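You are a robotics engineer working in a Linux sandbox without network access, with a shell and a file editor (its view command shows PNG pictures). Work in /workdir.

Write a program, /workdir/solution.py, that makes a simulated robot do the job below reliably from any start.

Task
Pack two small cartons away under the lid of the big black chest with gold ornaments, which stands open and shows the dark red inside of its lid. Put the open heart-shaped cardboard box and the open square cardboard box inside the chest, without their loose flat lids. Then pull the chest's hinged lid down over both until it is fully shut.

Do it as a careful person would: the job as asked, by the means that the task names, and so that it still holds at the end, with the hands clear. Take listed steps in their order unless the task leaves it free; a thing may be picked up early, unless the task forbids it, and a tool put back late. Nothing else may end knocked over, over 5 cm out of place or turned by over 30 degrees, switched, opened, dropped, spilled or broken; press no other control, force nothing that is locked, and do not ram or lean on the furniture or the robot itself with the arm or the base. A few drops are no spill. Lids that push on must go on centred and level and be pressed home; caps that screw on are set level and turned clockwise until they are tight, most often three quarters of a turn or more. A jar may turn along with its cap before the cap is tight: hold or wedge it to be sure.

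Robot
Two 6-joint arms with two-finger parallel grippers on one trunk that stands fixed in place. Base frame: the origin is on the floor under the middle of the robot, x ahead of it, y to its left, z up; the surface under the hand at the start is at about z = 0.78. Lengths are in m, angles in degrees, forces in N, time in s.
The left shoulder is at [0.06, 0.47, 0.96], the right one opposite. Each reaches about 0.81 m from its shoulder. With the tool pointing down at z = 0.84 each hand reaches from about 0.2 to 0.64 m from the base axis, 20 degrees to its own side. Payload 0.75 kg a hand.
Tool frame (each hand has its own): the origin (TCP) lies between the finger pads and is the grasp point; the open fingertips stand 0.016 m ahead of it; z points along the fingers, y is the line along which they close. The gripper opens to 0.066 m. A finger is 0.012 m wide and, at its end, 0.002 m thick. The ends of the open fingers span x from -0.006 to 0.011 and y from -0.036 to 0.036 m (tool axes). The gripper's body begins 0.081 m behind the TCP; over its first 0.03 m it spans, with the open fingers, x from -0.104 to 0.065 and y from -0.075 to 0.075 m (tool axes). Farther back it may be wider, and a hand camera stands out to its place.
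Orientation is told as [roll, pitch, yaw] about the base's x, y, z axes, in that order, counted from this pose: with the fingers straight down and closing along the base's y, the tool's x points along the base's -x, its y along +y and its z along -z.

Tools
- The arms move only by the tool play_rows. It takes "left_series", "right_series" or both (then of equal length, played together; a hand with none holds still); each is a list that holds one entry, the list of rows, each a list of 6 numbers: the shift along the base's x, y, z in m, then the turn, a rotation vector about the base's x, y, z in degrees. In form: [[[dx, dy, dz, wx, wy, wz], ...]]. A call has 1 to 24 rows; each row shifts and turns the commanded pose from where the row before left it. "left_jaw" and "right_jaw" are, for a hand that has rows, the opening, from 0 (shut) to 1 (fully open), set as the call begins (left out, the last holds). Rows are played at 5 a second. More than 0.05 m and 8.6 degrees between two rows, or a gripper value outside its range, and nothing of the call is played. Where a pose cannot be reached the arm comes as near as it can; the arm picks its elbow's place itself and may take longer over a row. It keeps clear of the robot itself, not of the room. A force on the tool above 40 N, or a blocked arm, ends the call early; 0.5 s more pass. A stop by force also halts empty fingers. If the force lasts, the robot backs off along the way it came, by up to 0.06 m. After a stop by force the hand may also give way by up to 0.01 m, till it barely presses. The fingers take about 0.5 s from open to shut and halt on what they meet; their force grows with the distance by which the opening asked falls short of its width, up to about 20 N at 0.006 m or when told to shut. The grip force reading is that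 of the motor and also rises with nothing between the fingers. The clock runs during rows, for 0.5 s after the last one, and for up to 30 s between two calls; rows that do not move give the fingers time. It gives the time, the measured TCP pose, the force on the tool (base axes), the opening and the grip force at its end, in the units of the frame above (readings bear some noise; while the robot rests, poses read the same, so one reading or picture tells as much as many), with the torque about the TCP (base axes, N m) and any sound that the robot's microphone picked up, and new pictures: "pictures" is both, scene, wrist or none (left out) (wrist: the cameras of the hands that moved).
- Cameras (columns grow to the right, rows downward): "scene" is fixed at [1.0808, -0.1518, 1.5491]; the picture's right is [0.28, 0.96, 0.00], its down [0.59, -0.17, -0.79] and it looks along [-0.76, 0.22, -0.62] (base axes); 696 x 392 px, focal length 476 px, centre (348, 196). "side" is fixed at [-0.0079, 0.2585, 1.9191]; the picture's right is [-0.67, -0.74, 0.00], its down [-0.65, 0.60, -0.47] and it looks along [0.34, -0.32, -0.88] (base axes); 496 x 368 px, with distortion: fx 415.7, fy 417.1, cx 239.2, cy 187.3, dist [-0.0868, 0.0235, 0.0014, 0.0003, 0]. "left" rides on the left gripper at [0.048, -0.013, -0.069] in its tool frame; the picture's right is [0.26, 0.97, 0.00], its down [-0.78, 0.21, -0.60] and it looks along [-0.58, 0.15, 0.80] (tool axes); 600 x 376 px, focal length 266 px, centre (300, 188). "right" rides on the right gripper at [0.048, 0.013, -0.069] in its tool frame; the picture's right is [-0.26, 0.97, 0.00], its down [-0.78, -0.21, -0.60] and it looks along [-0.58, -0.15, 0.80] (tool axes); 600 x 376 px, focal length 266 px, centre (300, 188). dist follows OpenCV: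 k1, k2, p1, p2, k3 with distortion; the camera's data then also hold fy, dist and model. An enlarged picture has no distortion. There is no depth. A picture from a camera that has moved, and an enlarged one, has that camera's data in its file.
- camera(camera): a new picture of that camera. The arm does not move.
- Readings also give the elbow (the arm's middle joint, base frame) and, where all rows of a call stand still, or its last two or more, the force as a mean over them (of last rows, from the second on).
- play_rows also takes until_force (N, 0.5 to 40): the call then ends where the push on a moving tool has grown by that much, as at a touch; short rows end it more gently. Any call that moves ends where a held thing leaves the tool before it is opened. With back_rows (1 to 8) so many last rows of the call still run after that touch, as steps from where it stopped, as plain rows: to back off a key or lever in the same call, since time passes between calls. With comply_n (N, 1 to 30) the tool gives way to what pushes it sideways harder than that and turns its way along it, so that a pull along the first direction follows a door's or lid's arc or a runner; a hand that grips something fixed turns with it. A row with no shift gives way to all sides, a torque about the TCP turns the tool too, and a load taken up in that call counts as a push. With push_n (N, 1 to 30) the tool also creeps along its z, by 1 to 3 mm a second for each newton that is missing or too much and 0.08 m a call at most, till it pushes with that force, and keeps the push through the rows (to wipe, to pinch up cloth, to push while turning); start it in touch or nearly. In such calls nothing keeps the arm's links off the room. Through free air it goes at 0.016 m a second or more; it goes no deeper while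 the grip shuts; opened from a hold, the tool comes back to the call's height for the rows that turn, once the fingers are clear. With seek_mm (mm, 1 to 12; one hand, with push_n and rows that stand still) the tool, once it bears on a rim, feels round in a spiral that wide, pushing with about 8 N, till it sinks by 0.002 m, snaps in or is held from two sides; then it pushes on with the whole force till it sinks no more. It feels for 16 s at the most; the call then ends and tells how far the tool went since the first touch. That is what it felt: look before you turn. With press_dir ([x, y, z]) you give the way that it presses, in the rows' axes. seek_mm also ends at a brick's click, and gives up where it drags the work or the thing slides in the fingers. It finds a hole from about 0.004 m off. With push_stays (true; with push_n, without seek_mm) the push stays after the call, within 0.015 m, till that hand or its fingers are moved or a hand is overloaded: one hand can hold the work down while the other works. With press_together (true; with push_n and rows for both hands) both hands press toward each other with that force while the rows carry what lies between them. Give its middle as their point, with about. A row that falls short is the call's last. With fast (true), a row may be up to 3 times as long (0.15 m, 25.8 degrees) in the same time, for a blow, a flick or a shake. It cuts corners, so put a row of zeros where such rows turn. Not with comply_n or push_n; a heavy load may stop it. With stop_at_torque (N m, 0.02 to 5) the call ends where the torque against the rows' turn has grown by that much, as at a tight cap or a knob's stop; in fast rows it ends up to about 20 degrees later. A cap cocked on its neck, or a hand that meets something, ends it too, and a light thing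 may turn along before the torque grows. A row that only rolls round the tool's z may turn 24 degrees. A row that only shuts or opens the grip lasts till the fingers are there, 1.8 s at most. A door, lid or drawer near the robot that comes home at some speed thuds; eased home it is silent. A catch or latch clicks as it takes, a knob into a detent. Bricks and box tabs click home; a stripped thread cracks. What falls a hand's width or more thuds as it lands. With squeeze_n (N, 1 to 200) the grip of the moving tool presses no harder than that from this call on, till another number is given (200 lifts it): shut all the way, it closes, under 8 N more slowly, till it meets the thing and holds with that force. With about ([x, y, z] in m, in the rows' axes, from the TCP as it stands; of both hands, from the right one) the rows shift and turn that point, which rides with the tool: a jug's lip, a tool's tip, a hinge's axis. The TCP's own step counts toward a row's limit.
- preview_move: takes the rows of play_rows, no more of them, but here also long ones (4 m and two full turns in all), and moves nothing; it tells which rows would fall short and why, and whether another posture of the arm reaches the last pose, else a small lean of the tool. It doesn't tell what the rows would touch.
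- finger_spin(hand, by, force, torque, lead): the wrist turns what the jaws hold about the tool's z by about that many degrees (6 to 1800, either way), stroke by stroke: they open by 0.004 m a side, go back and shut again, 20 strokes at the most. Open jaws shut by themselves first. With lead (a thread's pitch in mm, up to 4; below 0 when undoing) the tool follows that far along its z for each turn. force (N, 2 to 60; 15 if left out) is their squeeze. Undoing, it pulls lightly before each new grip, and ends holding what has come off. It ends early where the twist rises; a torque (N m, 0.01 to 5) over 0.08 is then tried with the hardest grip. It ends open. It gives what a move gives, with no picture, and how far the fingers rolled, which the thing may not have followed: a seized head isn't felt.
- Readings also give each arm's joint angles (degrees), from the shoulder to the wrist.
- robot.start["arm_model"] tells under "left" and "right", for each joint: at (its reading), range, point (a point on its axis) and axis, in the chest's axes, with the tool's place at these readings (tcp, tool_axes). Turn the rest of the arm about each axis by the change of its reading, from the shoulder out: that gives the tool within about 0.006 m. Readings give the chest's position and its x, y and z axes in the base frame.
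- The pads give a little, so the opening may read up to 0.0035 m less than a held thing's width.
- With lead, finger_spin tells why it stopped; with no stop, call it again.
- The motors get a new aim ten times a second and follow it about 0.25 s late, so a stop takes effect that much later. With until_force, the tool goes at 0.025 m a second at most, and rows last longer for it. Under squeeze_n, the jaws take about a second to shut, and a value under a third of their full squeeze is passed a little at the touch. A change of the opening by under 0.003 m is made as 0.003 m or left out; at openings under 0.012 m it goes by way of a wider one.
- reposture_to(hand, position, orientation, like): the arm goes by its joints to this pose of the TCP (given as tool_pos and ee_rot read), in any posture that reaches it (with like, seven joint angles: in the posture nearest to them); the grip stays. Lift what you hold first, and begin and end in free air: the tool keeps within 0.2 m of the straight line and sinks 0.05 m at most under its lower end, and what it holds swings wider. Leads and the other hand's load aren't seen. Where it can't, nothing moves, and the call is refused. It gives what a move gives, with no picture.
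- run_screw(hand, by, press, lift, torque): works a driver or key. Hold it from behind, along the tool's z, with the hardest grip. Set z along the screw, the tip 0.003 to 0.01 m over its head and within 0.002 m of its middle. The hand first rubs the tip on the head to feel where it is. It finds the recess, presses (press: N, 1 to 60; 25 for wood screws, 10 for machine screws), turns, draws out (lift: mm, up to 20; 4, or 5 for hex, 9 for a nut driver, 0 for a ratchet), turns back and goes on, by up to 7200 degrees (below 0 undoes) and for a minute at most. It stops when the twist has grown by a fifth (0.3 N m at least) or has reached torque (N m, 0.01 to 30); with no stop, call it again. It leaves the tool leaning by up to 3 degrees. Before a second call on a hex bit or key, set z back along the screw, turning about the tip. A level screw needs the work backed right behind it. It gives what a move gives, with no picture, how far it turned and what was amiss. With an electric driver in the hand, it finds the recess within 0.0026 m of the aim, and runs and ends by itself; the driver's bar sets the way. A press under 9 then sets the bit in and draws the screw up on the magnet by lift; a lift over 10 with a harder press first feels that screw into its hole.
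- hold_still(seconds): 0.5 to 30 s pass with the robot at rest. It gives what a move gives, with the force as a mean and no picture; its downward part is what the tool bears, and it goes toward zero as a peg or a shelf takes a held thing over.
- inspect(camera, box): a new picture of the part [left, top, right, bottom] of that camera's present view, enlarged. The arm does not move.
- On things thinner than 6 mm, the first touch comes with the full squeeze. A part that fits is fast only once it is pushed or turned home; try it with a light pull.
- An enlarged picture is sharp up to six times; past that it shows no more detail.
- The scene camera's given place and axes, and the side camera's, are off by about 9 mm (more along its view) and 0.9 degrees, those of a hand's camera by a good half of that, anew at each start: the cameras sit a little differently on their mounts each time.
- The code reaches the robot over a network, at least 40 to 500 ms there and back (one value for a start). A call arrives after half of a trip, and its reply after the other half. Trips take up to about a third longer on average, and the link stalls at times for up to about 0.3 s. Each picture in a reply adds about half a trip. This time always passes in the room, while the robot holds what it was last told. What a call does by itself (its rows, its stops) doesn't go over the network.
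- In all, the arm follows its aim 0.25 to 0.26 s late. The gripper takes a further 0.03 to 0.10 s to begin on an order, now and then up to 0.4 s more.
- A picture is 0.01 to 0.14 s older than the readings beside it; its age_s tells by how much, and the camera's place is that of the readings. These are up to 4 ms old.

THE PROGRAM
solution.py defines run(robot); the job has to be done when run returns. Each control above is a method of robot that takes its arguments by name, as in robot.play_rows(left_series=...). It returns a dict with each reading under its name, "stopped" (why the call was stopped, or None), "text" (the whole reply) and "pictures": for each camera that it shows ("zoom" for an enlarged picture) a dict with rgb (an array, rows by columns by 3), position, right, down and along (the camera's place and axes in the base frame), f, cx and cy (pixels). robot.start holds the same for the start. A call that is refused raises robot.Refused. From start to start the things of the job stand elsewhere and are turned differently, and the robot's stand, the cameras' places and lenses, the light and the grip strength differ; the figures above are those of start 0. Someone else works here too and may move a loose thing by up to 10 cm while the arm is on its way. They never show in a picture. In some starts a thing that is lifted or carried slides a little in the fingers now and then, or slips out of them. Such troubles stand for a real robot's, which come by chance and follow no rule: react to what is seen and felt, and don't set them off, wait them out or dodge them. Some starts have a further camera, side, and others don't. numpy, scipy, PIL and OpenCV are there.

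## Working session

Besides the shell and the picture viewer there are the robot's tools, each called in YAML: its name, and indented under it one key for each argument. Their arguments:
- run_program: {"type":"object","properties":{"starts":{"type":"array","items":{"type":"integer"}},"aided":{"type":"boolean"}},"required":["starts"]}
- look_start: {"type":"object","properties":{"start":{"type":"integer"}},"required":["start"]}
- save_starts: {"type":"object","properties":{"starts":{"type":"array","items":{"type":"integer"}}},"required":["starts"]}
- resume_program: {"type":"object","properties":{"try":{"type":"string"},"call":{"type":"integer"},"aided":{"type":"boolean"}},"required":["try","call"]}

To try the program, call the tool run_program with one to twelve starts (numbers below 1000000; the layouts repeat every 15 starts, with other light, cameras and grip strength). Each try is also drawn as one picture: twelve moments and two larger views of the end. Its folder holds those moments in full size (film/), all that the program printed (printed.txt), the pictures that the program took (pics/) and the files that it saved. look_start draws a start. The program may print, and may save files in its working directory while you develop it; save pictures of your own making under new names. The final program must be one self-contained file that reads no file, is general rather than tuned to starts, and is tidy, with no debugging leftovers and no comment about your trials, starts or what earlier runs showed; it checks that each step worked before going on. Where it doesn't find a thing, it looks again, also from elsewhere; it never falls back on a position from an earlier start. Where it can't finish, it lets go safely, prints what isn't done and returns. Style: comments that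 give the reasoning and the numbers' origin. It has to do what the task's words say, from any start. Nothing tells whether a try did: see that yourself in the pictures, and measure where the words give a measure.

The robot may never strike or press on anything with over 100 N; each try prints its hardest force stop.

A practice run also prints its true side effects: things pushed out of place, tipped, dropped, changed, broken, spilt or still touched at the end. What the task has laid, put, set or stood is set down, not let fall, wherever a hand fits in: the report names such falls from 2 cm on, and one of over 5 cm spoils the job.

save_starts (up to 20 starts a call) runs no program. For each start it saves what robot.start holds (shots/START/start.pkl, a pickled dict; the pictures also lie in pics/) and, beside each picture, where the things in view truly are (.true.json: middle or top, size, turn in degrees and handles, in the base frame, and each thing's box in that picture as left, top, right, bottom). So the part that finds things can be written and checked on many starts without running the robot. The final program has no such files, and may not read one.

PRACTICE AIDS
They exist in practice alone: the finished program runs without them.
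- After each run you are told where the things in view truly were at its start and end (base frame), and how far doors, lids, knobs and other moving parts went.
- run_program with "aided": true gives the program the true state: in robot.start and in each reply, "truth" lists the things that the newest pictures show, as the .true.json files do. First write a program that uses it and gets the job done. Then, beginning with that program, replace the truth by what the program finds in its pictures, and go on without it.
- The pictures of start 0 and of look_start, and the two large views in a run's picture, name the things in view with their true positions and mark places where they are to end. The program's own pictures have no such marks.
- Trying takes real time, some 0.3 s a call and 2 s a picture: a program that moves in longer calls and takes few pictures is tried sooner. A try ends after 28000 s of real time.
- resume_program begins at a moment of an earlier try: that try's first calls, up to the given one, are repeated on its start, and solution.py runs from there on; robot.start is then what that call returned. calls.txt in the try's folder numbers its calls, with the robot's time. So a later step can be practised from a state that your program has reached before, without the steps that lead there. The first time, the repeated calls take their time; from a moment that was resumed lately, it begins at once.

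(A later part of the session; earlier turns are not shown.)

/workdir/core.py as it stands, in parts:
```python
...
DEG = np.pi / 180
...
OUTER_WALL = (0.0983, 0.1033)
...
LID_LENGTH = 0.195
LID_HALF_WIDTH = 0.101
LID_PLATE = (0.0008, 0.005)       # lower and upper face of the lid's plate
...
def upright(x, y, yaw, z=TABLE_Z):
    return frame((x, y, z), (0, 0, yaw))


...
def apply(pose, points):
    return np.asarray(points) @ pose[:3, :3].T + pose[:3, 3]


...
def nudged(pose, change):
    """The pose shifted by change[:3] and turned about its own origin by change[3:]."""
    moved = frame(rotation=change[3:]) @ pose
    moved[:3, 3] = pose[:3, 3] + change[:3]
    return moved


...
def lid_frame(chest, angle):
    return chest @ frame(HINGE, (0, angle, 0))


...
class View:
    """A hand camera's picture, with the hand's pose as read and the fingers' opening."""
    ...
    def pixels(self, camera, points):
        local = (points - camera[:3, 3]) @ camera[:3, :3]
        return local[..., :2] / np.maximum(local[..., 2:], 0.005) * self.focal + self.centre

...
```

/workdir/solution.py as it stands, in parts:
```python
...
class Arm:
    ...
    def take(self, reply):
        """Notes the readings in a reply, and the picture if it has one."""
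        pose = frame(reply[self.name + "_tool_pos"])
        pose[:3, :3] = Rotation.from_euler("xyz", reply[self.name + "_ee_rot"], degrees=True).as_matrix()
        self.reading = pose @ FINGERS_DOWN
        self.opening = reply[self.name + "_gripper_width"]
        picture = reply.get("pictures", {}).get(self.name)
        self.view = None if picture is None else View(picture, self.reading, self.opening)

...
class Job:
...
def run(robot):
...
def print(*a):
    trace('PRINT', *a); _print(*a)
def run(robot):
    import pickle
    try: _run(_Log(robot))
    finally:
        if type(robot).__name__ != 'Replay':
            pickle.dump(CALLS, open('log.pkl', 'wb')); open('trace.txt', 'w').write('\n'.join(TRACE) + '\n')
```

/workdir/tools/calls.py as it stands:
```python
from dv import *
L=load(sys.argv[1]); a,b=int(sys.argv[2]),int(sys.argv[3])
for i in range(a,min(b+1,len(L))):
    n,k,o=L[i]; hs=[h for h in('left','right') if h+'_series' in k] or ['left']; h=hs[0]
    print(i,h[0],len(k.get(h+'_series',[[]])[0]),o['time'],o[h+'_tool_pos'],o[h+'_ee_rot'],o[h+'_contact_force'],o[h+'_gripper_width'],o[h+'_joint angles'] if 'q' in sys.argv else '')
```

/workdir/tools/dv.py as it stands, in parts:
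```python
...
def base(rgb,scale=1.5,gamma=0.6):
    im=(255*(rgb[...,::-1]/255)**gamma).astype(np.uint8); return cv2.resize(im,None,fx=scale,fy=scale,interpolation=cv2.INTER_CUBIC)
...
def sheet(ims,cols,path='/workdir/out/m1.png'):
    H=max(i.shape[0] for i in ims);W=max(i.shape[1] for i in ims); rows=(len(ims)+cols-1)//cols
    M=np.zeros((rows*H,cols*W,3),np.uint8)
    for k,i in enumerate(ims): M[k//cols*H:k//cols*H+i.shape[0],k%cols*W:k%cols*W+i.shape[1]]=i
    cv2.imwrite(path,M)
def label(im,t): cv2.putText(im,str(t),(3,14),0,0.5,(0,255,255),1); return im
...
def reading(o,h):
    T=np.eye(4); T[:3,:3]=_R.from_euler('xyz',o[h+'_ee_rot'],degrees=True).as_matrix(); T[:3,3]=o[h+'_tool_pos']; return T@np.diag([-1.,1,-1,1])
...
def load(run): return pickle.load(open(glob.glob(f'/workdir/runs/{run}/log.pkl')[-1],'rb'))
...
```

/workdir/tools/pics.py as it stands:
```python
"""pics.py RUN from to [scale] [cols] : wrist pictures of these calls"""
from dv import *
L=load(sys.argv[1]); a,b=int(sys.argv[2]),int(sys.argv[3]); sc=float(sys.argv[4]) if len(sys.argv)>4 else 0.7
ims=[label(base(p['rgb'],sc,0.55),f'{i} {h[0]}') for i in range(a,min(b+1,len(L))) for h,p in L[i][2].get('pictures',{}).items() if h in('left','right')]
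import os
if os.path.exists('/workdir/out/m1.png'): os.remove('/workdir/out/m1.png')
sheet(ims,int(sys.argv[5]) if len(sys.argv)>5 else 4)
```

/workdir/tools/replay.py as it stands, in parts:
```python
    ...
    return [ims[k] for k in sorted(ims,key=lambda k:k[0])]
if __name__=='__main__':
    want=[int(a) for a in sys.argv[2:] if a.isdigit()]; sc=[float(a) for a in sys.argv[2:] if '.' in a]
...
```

View /workdir/out/m1.png

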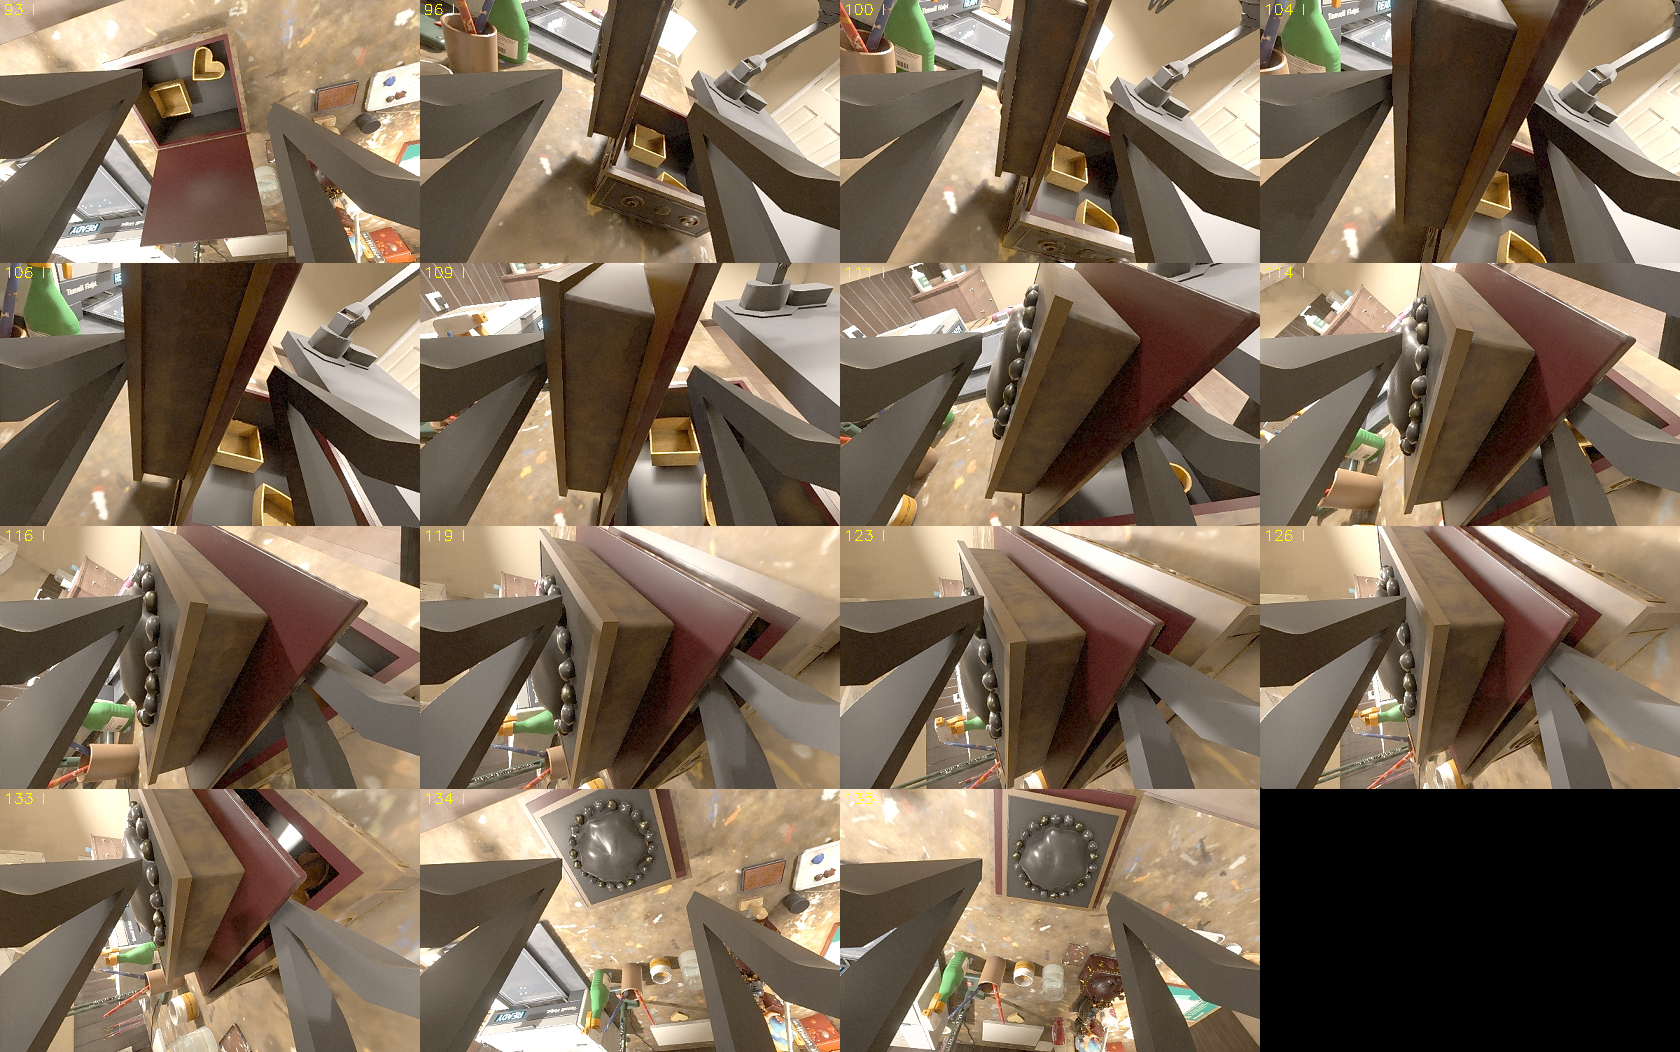

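```bash
cd /workdir && grep -v "  carton" runs/014_start30/trace.txt | tail -n +8; python tools/calls.py 014_start30 12 35; for s in 34 42; do echo $s; grep -v "  carton" runs/014_start$s/trace.txt | tail -32 | grep -vE "travel|lid [2-8]0"; done; python tools/pics.py 014_start30 16 35
```

```text
[4] travel left [0.388 0.173 0.916] 8 0.078 0.030
[8] shift [2.27 0.01 0.  ] 0.574 0.010
[11] shift [-0.353 -0.046  0.   ] -0.130 0.010
[14] at grip [0.179 0.426 0.695] [-0.085 -0.151  0.089]
[18] load [ 0.26  0.35 -1.31] [ 0.14 -0.37  2.92] 0.677 0.404 0.001
[18] load [-0.008 -0.001 -0.002] [-0.001  0.006  0.011] 0.678 0.404 0.001
[18] travel left [ 0.22 -0.    1.1 ] 14 0.063 0.030
[19] track chest 0.732 0.215
[19] spot chest (0.282 0.494) (0.313 0.468) (0.177 0.557) (0.218 0.620)
[19] travel left [0.27 0.09 1.1 ] 6 0.200 0.030
[20] track chest 0.788 0.241
[20] spot chest (0.390 0.468) (0.456 0.392) (0.188 0.519) (0.452 0.190)
[20] travel left [0.35 0.11 1.13] 7 0.187 0.030
[21] track chest 0.734 0.177
[21] spot chest (0.360 0.278) (0.195 0.582) (0.312 0.380) (0.259 0.456)
[21] PRINT Trying again: the chest is not seen.
[21] travel left [ 0.22 -0.    1.1 ] 12 0.192 0.030
[22] track chest 0.703 0.215
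[22] spot chest (0.283 0.494) (0.183 0.544) (0.342 0.456) (0.251 0.506)
[22] travel left [0.27 0.09 1.1 ] 6 0.200 0.030
[23] track chest 0.791 0.241
[23] spot chest (0.393 0.468) (0.453 0.430) (0.490 0.190) (0.746 0.253)
[23] travel left [0.35 0.11 1.13] 7 0.187 0.030
[24] track chest 0.714 0.177
[24] spot chest (0.352 0.304) (0.222 0.608) (0.304 0.380) (0.255 0.430)
[24] PRINT Trying again: the chest is not seen.
[24] travel left [ 0.22 -0.    1.1 ] 12 0.191 0.030
[25] track chest 0.692 0.228
[25] spot chest (0.293 0.519) (0.334 0.494) (0.253 0.582) (0.342 0.481)
[25] travel left [0.27 0.09 1.1 ] 6 0.200 0.030
[26] track chest 0.787 0.241
[26] spot chest (0.405 0.456) (0.638 0.165) (0.468 0.405) (0.792 0.241)
[26] travel left [0.35 0.11 1.13] 7 0.187 0.030
[27] track chest 0.710 0.177
[27] spot chest (0.343 0.304) (0.335 0.380) (0.185 0.595) (0.307 0.291)
[27] PRINT Trying again: the chest is not seen.
[27] travel left [ 0.22 -0.    1.1 ] 12 0.190 0.030
[28] track chest 0.685 0.215
[28] spot chest (0.249 0.456) (0.252 0.582) (0.231 0.506) (0.178 0.570)
[28] travel left [0.27 0.09 1.1 ] 6 0.200 0.030
[29] track chest 0.779 0.241
[29] spot chest (0.410 0.443) (0.473 0.354) (0.752 0.278) (0.711 0.152)
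[29] travel left [0.35 0.11 1.13] 7 0.187 0.030
[30] track chest 0.724 0.177
[30] spot chest (0.360 0.316) (0.330 0.380) (0.244 0.304) (0.393 0.278)
[30] PRINT Trying again: the chest is not seen.
[30] travel left [ 0.22 -0.    1.1 ] 12 0.191 0.030
[31] track chest 0.693 0.215
[31] spot chest (0.291 0.506) (0.193 0.544) (0.260 0.582) (0.328 0.405)
[31] travel left [0.27 0.09 1.1 ] 6 0.200 0.030
[32] track chest 0.789 0.241
[32] spot chest (0.414 0.456) (0.471 0.430) (0.781 0.253) (0.739 0.139)
[32] travel left [0.35 0.11 1.13] 7 0.187 0.030
[33] track chest 0.731 0.177
[33] spot chest (0.368 0.304) (0.364 0.278) (0.309 0.380) (0.183 0.582)
[33] PRINT Trying again: the chest is not seen.
[33] travel left [ 0.22 -0.    1.1 ] 12 0.190 0.030
[34] track chest 0.693 0.215
[34] spot chest (0.273 0.481) (0.264 0.582) (0.316 0.468) (0.168 0.570)
[34] travel left [0.27 0.09 1.1 ] 6 0.200 0.030
[35] HEARD heard: thud stopped in row 7 (left hand): the held thing lef
[35] STOPPED stopped in row 7 (left hand): the held thing left the tool; the commanded pose is now the measured one
[35] PRINT Trying again: a move was stopped (stopped in row 7 (left hand): the held thing left the tool; the commanded pose is now the measured one).
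[35] PRINT Not done: the heart-shaped box could not be packed.
12 l 3 26.9 [0.3903, 0.1706, 0.8353] [-1.6, -0.1, -52.1] [2.7, -1.3, 5.8] 0.0259 
13 l 4 28.2 [0.3891, 0.1699, 0.8159] [-1.6, 0.3, -51.7] [3.8, -2.3, 5.9] 0.0259 
14 l 3 29.4 [0.389, 0.1692, 0.8066] [-1.7, 0.1, -52.1] [2.1, -2.9, 5.9] 0.0259 
15 l 5 31.2 [0.3887, 0.169, 0.8061] [-1.9, 0.0, -52.1] [4.2, -3.8, 7.4] 0.0011 
16 l 6 33.0 [0.3823, 0.174, 0.8179] [-2.4, 2.2, -52.2] [-1.3, 0.7, -9.5] 0.0011 
17 l 5 34.6 [0.3903, 0.1677, 0.846] [-1.8, 0.0, -52.2] [-0.8, 1.0, -8.6] 0.0011 
18 l 1 35.4 [0.3905, 0.1676, 0.8464] [-1.7, 0.0, -52.2] [-0.9, -0.1, -8.0] 0.0011 
19 l 15 39.1 [0.2181, -0.0062, 1.0953] [-0.9, -9.4, -35.8] [-5.2, 22.9, -12.8] 0.0011 
20 l 7 42.3 [0.2661, 0.084, 1.086] [-1.7, -8.5, -65.5] [8.2, -18.1, 8.4] 0.0011 
21 l 9 45.9 [0.3479, 0.1047, 1.1255] [-1.6, -1.5, -95.9] [-17.0, 19.0, -16.6] 0.0011 
22 l 13 50.2 [0.2176, -0.0075, 1.0954] [-0.8, -9.2, -35.9] [-5.1, 21.9, -11.5] 0.0011 
23 l 7 53.3 [0.2661, 0.0824, 1.0858] [-1.8, -8.7, -65.4] [9.2, -17.7, 7.8] 0.0011 
24 l 9 56.8 [0.349, 0.1033, 1.1258] [-1.8, -1.3, -95.7] [-16.8, 19.9, -17.1] 0.0011 
25 l 13 61.1 [0.2173, -0.0082, 1.0962] [-0.8, -9.4, -35.8] [-4.6, 14.8, -5.9] 0.0011 
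26 l 7 64.2 [0.2669, 0.0825, 1.0856] [-1.5, -8.6, -65.6] [8.8, -17.6, 7.9] 0.0011 
27 l 9 67.7 [0.3492, 0.1014, 1.1245] [-1.6, -1.4, -95.7] [-17.2, 18.8, -16.0] 0.0011 
28 l 13 71.9 [0.2194, -0.0075, 1.0932] [-1.0, -9.0, -36.0] [-2.6, 9.9, -4.5] 0.0011 
29 l 7 75.0 [0.2686, 0.0828, 1.0851] [-1.7, -8.5, -65.6] [9.8, -17.0, 7.5] 0.0011 
30 l 9 78.4 [0.3479, 0.102, 1.1245] [-1.7, -1.3, -96.0] [-16.5, 19.7, -15.6] 0.0011 
31 l 13 82.8 [0.2185, -0.0067, 1.0952] [-1.0, -9.4, -35.7] [-1.4, 6.7, -1.4] 0.0011 
32 l 7 85.9 [0.2664, 0.0817, 1.0863] [-1.7, -8.7, -65.6] [9.3, -17.9, 7.9] 0.0011 
33 l 9 89.3 [0.3499, 0.1024, 1.125] [-1.6, -1.5, -95.7] [-16.6, 18.6, -16.7] 0.0011 
34 l 13 93.6 [0.2183, -0.0076, 1.0964] [-0.9, -9.3, -35.9] [-5.4, 20.5, -10.1] 0.0011 
35 l 7 97.2 [0.2667, 0.0816, 1.0861] [-1.7, -8.8, -65.5] [3.1, -3.9, 3.4] 0.0 
34
[60] load [ 0.001  0.    -0.002] [-0.001 -0.    -0.001] 0.770 0.458 0.001
[60] track chest 0.819 0.228
[65] load [ 0.014  0.07  -0.093] [ 0.001 -0.22  -0.08 ] 0.873 0.458 0.001
[65] load [ 0.001  0.001 -0.003] [-0.002 -0.002 -0.001] 0.873 0.458 0.001
[67] at floor [-0.46 -1.26 -0.41] [-0.214  0.231 -0.04 ]
[74] track chest 0.822 0.266
[74] PRINT The square box stands in the chest.
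[75] track chest 0.777 0.823
[78] track chest 0.513 0.304
[82] track chest 0.478 0.266
[87] lid 90.000 [-3.43 -0.55 23.66] [ 1.25 -2.21  0.31]
[100] lid 10.000 [ 1.81  0.51 -0.46] [0.983 0.208 0.25 ]
[103] lid out 0.030 [ 0.06  0.11 -1.36] [ 0.838 -0.063  0.043]
[104] lid out 0.020 [ 0.47 -1.19 -0.36] [0.038 0.436 0.065]
[106] lid out 0.010 [-0.13 -2.09  0.44] [-0.262  0.133  0.151]
[107] HEARD heard: thud
[107] lid out 0.003 [-1.03  0.91 -2.36] [-0.263  0.029  0.247]
[109] lid out -0.004 [-0.124 -0.69  -0.957] [-0.161 -0.059 -0.057]
[110] lid out -0.012 [-0.62  1.01 -0.26] [-0.161  0.041 -0.052]
42
[61] track chest 0.787 0.152
[67] load [ 0.166 -0.239  0.025] [-0.29  -0.386  0.182] 0.887 0.458 0.001
[67] load [-0.069  0.04   0.033] [ 0.031  0.198 -0.054] 0.868 0.458 0.001
[69] at floor [ 0.728 -0.95   0.592] [ 0.219 -0.002 -0.097]
[76] track chest 0.807 0.152
[76] PRINT The square box stands in the chest.
[78] track chest 0.790 0.823
[81] track chest 0.462 0.316
[85] track chest 0.401 0.253
[90] lid 90.000 [-1.96  0.81 22.08] [-0.45 -2.47 -0.05]
[103] lid 10.000 [3.15 0.55 1.66] [0.258 0.072 0.279]
[106] lid out 0.030 [ 0.605 -0.907  0.163] [0.139 0.079 0.284]
[107] lid out 0.020 [ 0.07  2.59 -0.24] [ 0.131 -0.031 -0.013]
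[109] HEARD heard: thud
[109] lid out 0.010 [-2.66 -1.61 -0.24] [ 0.307 -0.564 -0.997]
[110] lid out 0.003 [-0.438  0.089 -0.637] [ 0.324 -0.24  -0.206]
[112] lid out -0.004 [ 0.081  0.388 -0.637] [-0.166  0.271 -0.123]
[113] lid out -0.012 [ 0.317  0.387 -0.237] [-0.06   0.376  0.074]
```

View /workdir/out/m1.png

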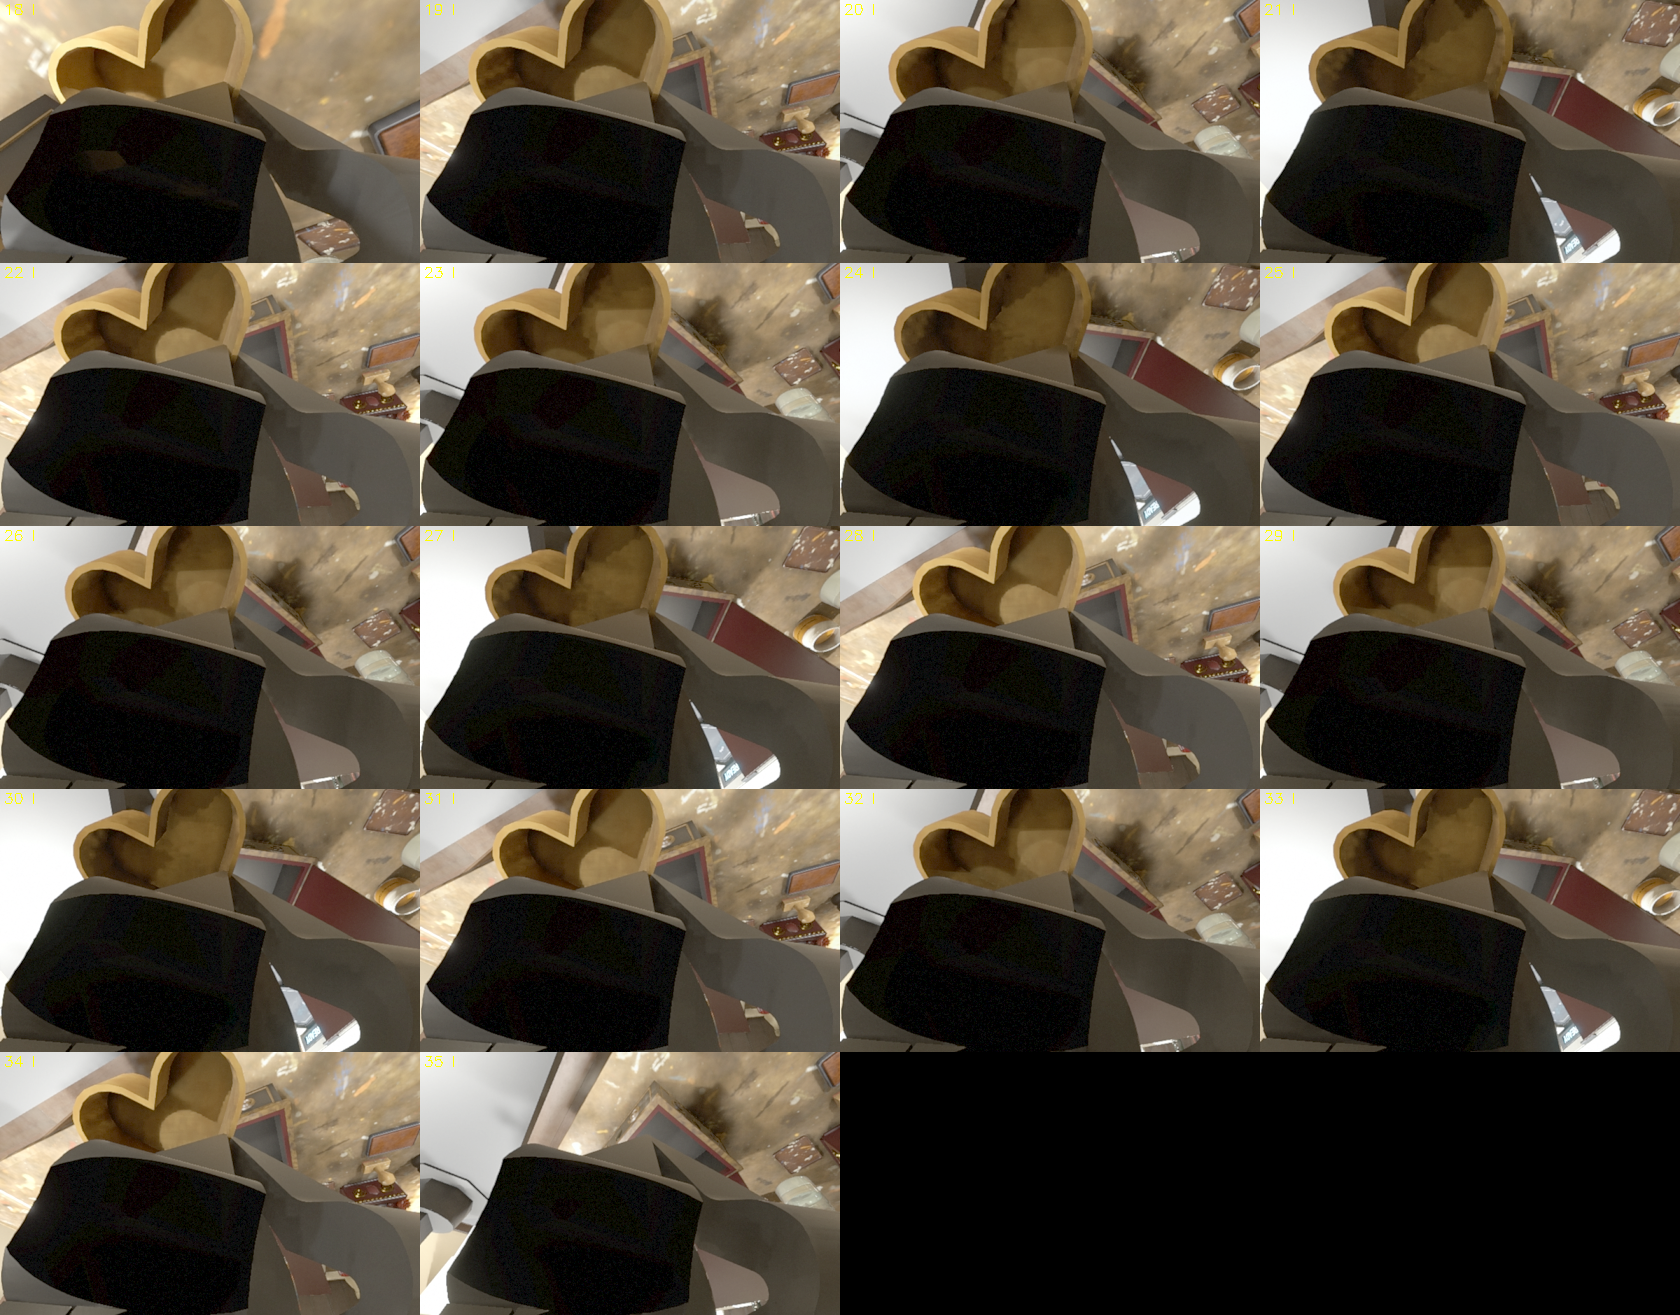

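```bash
cd /workdir && grep -v "  carton" runs/014_start42/trace.txt | grep -vE "load \[ ?-?0\.[0-9]* +-?0\.[0-9]* +-?0\.[0-9]* *\]" | head -48; python tools/calls.py 014_start42 85 116; python tools/pics.py 014_start42 76 121
```

```text
[2] spot chest (0.492 0.823) (0.780 0.684) (0.484 0.823) (0.493 0.835)
[2] track chest 0.699 0.722
[2] plan left 0.010 [ 0.019 -0.017  0.026] 6.000
[2] travel right [ 0.28 -0.45  1.12] 10 0.331 0.030
[3] travel left [0.38 0.13 1.11] 7 0.182 0.030
[4] track chest 0.778 0.823
[4] plan left 0.010 [ 0.019 -0.017  0.026] 6.000
[4] travel left [0.403 0.299 0.916] 13 0.093 0.030
[8] shift [-3.69  1.24  0.  ] -2.795 0.010
[11] shift [-0.2  -1.21  0.  ] -0.321 0.010
[14] at grip [ 0.654  0.037 -0.537] [ 0.006 -0.001  0.008]
[18] travel left [0.44 0.22 1.11] 13 0.071 0.030
[19] track chest 0.664 0.835
[19] placing 0.011 [-0.009  0.048  0.006] -90.000
[19] travel left [0.452 0.078 0.958] 8 0.051 0.030
[20] load [-0.25 -0.21  2.08] [0.66 2.53 0.33] 0.815 0.327 0.002
[20] track chest 0.616 0.430
[23] track chest 0.678 0.329
[30] at floor [-0.13 -0.07 -1.77] [0.249 0.406 0.028]
[37] track chest 0.626 0.405
[37] PRINT The heart-shaped box stands in the chest.
[37] travel left [0.41 0.11 1.06] 5 0.061 0.030
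[38] track chest 0.736 0.722
[38] travel left [0.28 0.45 1.12] 13 0.146 0.030
[39] travel right [ 0.26 -0.33  1.08] 5 0.317 0.030
[40] track chest 0.835 0.089
[40] travel right [ 0.28 -0.21  1.08] 8 0.245 0.030
[41] track chest 0.656 0.430
[41] plan right 0.005 [-0.035  0.     0.033] 12.000
[41] travel right [ 0.35 -0.06  1.09] 6 0.200 0.030
[42] track chest 0.676 0.759
[42] plan right 0.005 [-0.035  0.     0.033] 12.000
[42] travel right [ 0.496 -0.196  0.923] 18 0.093 0.030
[46] shift [ 1.83 -4.63  0.  ] 0.446 0.010
[49] shift [0.379 0.009 0.   ] 0.053 0.010
[52] at grip [-0.14  1.39 -0.39] [ 0.234  0.203 -0.02 ]
[56] load [-0.06  0.05  4.57] [0.24 1.69 0.31] 0.757 0.417 0.001
[56] travel right [0.26 0.   1.06] 23 0.068 0.030
[57] track chest 0.876 0.380
[57] placing 0.006 [ 0.003 -0.036  0.006] 0.000
[57] travel right [0.443 0.015 0.969] 23 0.055 0.030
[58] load [-0.28 -0.86  2.69] [-3.02 -0.59 -0.28] 0.837 0.458 0.001
[58] track chest 0.823 0.139
[61] track chest 0.787 0.152
[69] at floor [ 0.728 -0.95   0.592] [ 0.219 -0.002 -0.097]
[76] track chest 0.807 0.152
[76] PRINT The square box stands in the chest.
[76] travel right [ 0.28 -0.45  1.12] 18 0.060 0.030
85 l 1 177.3 [0.622, 0.1809, 1.0259] [79.7, 81.0, 171.2] [-21.7, 4.7, 1.6] 0.066 
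86 l 4 179.1 [0.6203, 0.1648, 1.025] [79.3, 81.2, 170.7] [-23.3, 5.3, 1.8] 0.066 
87 l 5 180.7 [0.6225, 0.1374, 1.0262] [77.9, 81.1, 169.4] [-10.5, 2.7, 1.6] 0.066 
88 l 2 181.8 [0.6217, 0.1314, 1.0241] [76.3, 81.0, 168.0] [10.3, -1.8, 3.2] 0.066 
89 l 1 182.7 [0.6217, 0.1313, 1.0238] [76.2, 81.0, 167.9] [9.6, -1.4, 2.9] 0.066 
90 l 8 185.1 [0.5971, 0.1305, 1.0093] [29.9, 87.3, 121.4] [29.0, -7.1, -5.2] 0.066 
91 l 1 186.0 [0.5969, 0.1305, 1.0095] [30.0, 87.3, 121.5] [27.0, -5.8, -5.7] 0.066 
92 l 10 188.8 [0.5714, 0.1308, 1.0344] [-83.5, 78.5, 7.9] [25.8, -6.6, -5.0] 0.066 
93 l 8 191.0 [0.5552, 0.1334, 1.0346] [-86.3, 68.8, 5.2] [23.7, -5.6, -4.8] 0.066 
94 l 1 191.9 [0.555, 0.1334, 1.0347] [-86.3, 68.8, 5.2] [23.0, -5.9, -6.1] 0.066 
95 l 15 195.7 [0.5286, 0.1279, 1.0302] [-82.6, 58.9, 3.6] [21.8, -6.4, -4.1] 0.066 
96 l 1 196.6 [0.5284, 0.1279, 1.0303] [-82.6, 58.9, 3.6] [20.2, -6.5, -5.6] 0.066 
97 l 14 200.2 [0.5067, 0.13, 1.0226] [-78.4, 48.2, 2.7] [21.6, -3.6, -3.5] 0.066 
98 l 12 203.2 [0.482, 0.1273, 1.0093] [-73.6, 38.4, 2.2] [19.7, -2.1, -2.5] 0.066 
99 l 1 204.1 [0.4818, 0.1273, 1.0093] [-73.5, 38.3, 2.2] [17.9, -0.2, -3.1] 0.0657 
100 l 11 207.1 [0.4596, 0.1196, 0.9884] [-68.0, 28.8, 2.0] [16.6, -1.5, -3.1] 0.0657 
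101 l 1 208.0 [0.4596, 0.1196, 0.9884] [-68.0, 28.7, 2.0] [11.6, -0.4, -2.6] 0.0657 
102 l 10 210.8 [0.4397, 0.1143, 0.9659] [-63.5, 18.5, 1.0] [15.5, -5.4, -3.2] 0.0657 
103 l 9 213.2 [0.4293, 0.1182, 0.9413] [-63.3, 8.8, 1.4] [13.5, -5.8, -4.3] 0.0657 
104 l 1 214.1 [0.4293, 0.1182, 0.9413] [-63.3, 8.8, 1.4] [14.5, -5.6, -5.4] 0.0657 
105 l 24 219.8 [0.4252, 0.1186, 0.9275] [-63.6, 0.8, 1.0] [8.9, -3.8, -5.1] 0.0657 
106 l 7 221.9 [0.4233, 0.1198, 0.9213] [-63.2, -1.2, 1.1] [12.5, -4.6, -6.2] 0.0657 
107 l 6 223.8 [0.424, 0.1263, 0.9197] [-63.2, -1.1, 1.4] [11.4, -7.8, -7.0] 0.0657 
108 l 1 224.7 [0.424, 0.1266, 0.9198] [-63.2, -1.1, 1.4] [7.5, -5.3, -6.5] 0.0657 
109 l 8 227.1 [0.4269, 0.1405, 0.9197] [-63.4, -0.6, 2.4] [15.2, -7.8, -7.7] 0.066 
110 l 7 229.1 [0.4248, 0.1458, 0.9201] [-63.4, -0.9, 1.6] [14.9, -6.9, -7.5] 0.066 
111 l 1 230.0 [0.4247, 0.1459, 0.9202] [-63.4, -0.9, 1.6] [14.8, -7.2, -8.2] 0.066 
112 l 5 231.8 [0.4244, 0.1525, 0.9201] [-62.9, -1.4, 1.5] [13.5, -7.2, -7.5] 0.066 
113 l 6 233.7 [0.4243, 0.1605, 0.9197] [-63.0, -1.5, 1.3] [13.9, -6.8, -7.2] 0.066 
114 l 3 235.0 [0.4248, 0.1712, 0.9265] [-63.0, -1.4, 1.2] [14.7, -6.2, -7.8] 0.066 
115 l 4 236.5 [0.4263, 0.1901, 0.9399] [-63.2, -1.4, 1.2] [14.7, -5.8, -7.8] 0.066 
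116 l 5 238.2 [0.4252, 0.2114, 0.9541] [-63.2, -1.4, 1.2] [14.7, -5.4, -5.6] 0.066 
```

View /workdir/out/m1.png

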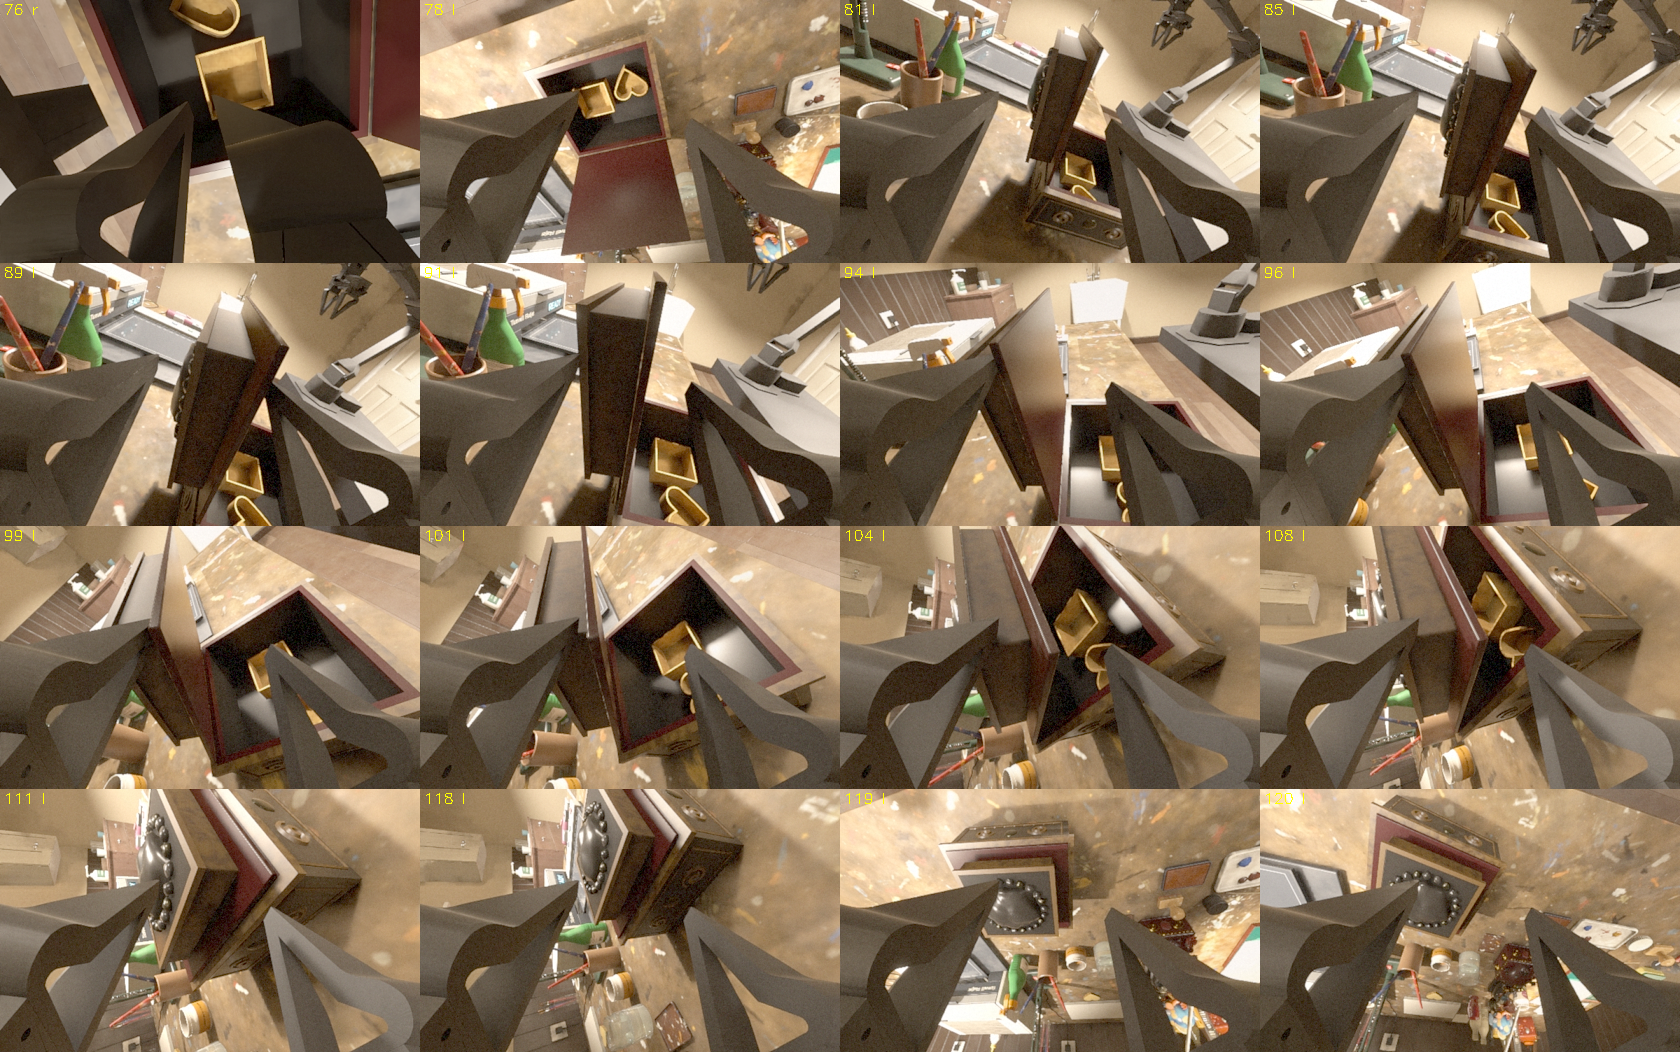

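```bash
cd /workdir && cat > tools/grab.py <<'E'
"""Caches, for a run, every wrist view with the mount and belief that the run had then."""
from dv import *
import importlib.util,os
def grab(run):
    path=f'/workdir/runs/{run}/grab.pkl'
    if os.path.exists(path): return pickle.load(open(path,'rb'))
    spec=importlib.util.spec_from_file_location('sol_'+run,f'/workdir/runs/{run}/solution.py'); m=importlib.util.module_from_spec(spec); spec.loader.exec_module(m)
    L=load(run); out={}; jobs=[]
    class Done(Exception): pass
    class Replay:
        Refused=RuntimeError
        def __init__(s): s.i=0; s.start=L[0][2]
        def __getattr__(s,n):
            def g(**k):
                s.i+=1
                if s.i>=len(L): raise Done
                o=L[s.i][2]; J=jobs[0]
                for a in J.arms:
                    if a.name in o.get('pictures',{}):
                        out[s.i,a.name]=dict(pic=o['pictures'][a.name],reading=reading(o,a.name),opening=o[a.name+'_gripper_width'],mount=a.mount.copy(),state=J.belief.state.copy(),cov=J.belief.covariance.copy(),side=a.side,
                            held=None if a.load is None else (J.cartons.index(a.load),a.load.held.copy()))
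                return o
            return g
    ji=m.Job.__init__
    def init(s,r): ji(s,r); jobs.append(s)
    m.Job.__init__=init; m._print=lambda *a:None
    try: m.run(Replay())
    except Done: pass
    pickle.dump(out,open(path,'wb')); return out
if __name__=='__main__':
    for r in sys.argv[1:]: print(r,len(grab(r)))
E
(python tools/grab.py 013_start33 014_start34 014_start30 & python tools/grab.py 014_start35 014_start42; wait)
rm -f out/m1.png; python - <<'E'
import sys; sys.path.insert(0,'/workdir/tools')
from dv import *
L=load('013_start33')
sheet([label(base(L[i][2]['pictures']['right']['rgb'],1.6,0.55),i) for i in (98,107,112,131)],2)
E
```

```text
014_start35 41
014_start42 40
013_start33 41
014_start34 37
014_start30 25
```

View /workdir/out/m1.png

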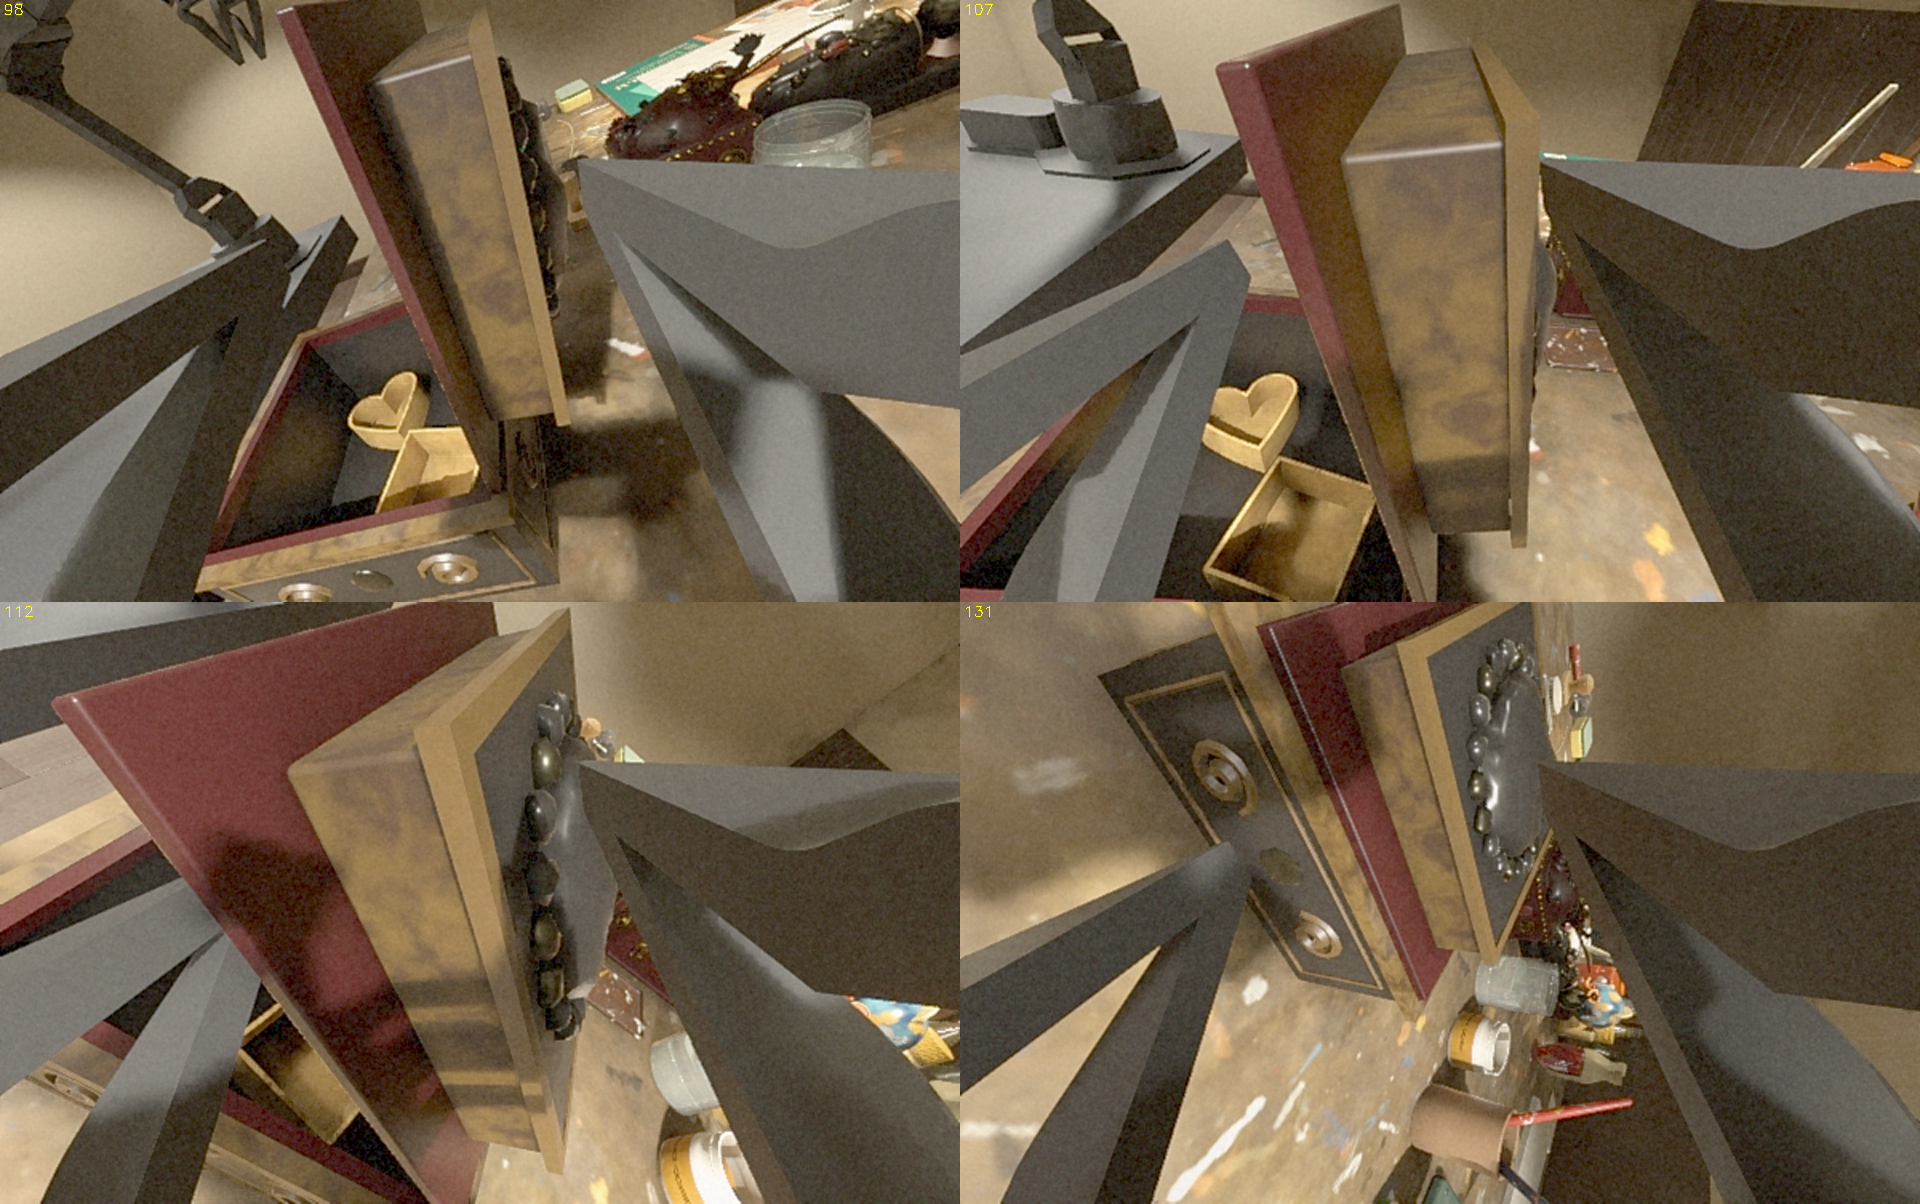

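```bash
cd /workdir && cat > tools/fitlid.py <<'E'
from dv import *
from grab import grab
import core; from core import *
from scipy.optimize import least_squares
G=grab('013_start33')
names='bi bz ci cz bo fx fz0 fz1'.split()
g0=np.array([.020,.034,.016,.038,.007,.085,.01,.08])
def P(g,key):
    d=dict(zip(names,g)); kind,c=key.split('.')
    if kind in('foot','f0','f1'):
        sx=-1 if c[0]=='f' else 1
        if kind=='foot': return None,np.array([sx*OUTER_WALL[0],-OUTER_WALL[1],0])
        return None,np.array([sx*d['fx'],-OUTER_WALL[1],d['fz0'] if kind=='f0' else d['fz1']])
    ins,z={'pu':(0,LID_PLATE[0]),'po':(0,LID_PLATE[1]),'bb':(d['bi'],LID_PLATE[1]),'bt':(d['bi'],d['bz']),'cu':(d['ci'],d['bz']),'ct':(d['ci'],d['cz']),'ib':(d['ci']+d['bo'],d['cz'])}[kind]
    return 1,np.array([-LID_LENGTH+ins if c[0]=='f' else -ins,(LID_HALF_WIDTH-ins)*(-1 if c[1]=='r' else 1),z])
obs={107:(70,(960,0),{'pu.fr':(1216,68),'po.fr':(1247,64),'po.fl':(1398,4),'bb.fr':(1342,160),'bt.fr':(1503,146),'bb.fl':(1407,55),'bt.fl':(1470,47),'bb.hr':(1431,531),'bt.hr':(1510,529),'cu.fr':(1506,135),'ct.fr':(1535,131),'cu.hr':(1513,547),'ct.hr':(1526,547),'cu.fl':(1476,42)}),
112:(40,(0,602),{'pu.fr':(53,704),'po.fr':(73,698),'bb.fr':(287,771),'cu.fr':(413,729),'ct.fr':(436,727),'ct.fl':(568,608),'ib.fr':(467,757),'ct.hr':(562,1173),'cu.hr':(551,1172),'bb.hr':(472,1139)}),
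131:(0,(960,602),{'po.fr':(1270,628),'pu.fr':(1258,628),'po.hr':(1424,999),'bb.fr':(1342,668),'bb.hr':(1438,946),'cu.fr':(1397,644),'ct.fr':(1411,643),'ib.fr':(1427,655),'ct.hr':(1493,962),'ib.hr':(1493,946),'foot.fr':(1099,677),'foot.hr':(1297,976),'f0.fr':(1125,697),'f1.fr':(1229,671),'f0.hr':(1302,972)}),
98:(100,(0,0),{'pu.fr':(277,12),'po.fr':(294,8),'bb.fr':(371,81),'bt.fr':(469,55),'bb.hr':(492,420),'bt.hr':(553,412),'cu.hr':(558,426),'ct.hr':(570,424),'po.hr':(497,489),'foot.hr':(558,583)})}
chest=upright(.42,0,0)
def res(x):
    g=x[:len(g0)]; r=[(g-g0)/0.02]
    for k,(c,(ang,off,pts)) in enumerate(obs.items()):
        e=x[len(g0)+7*k:][:7]; o=G[c,'right']; v=View(o['pic'],o['reading'],o['opening']) if 'v' not in o else o['v']; o['v']=v
        cam=nudged(o['reading'],o['state'][6:12]+e[:6])@o['mount']; lid=lid_frame(chest,ang*DEG+e[6])
        r+=[e[:3]/0.02,e[3:6]/(4*DEG),e[6:]/((8 if 0<ang<100 else .01)*DEG)]
        for key,uv in pts.items():
            on,p=P(g,key); r.append(v.pixels(cam,apply(lid if on else chest,p))-((np.subtract(uv,off)+.5)/1.6-.5))
    return np.concatenate(r)
s=least_squares(res,np.r_[g0,np.zeros(7*len(obs))],loss='soft_l1',x_scale=0.01)
print({n:round(v*1000,1) for n,v in zip(names,s.x)}); print(np.round(s.x[len(g0):].reshape(-1,7)*np.r_[[1000]*3,[1/DEG]*4],1)); print(np.round(np.abs(res(s.x)).max(),1),np.sqrt(np.mean(res(s.x)**2)))
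E
python tools/fitlid.py
```

```text
{'bi': np.float64(21.5), 'bz': np.float64(38.9), 'ci': np.float64(17.2), 'cz': np.float64(44.0), 'bo': np.float64(7.3), 'fx': np.float64(88.1), 'fz0': np.float64(9.9), 'fz1': np.float64(78.7)}
[[ 0.1  2.9  1.8 -0.5 -1.4  1.9  6.5]
 [ 1.   3.5 -0.6 -0.3 -0.2  0.3  0.8]
 [ 2.2  0.3  0.3  1.4 -0.3  0.4 -0. ]
 [ 9.  -0.8 -6.4  3.4  1.2  4.6  0. ]]
10.8 2.1856564536757603
```

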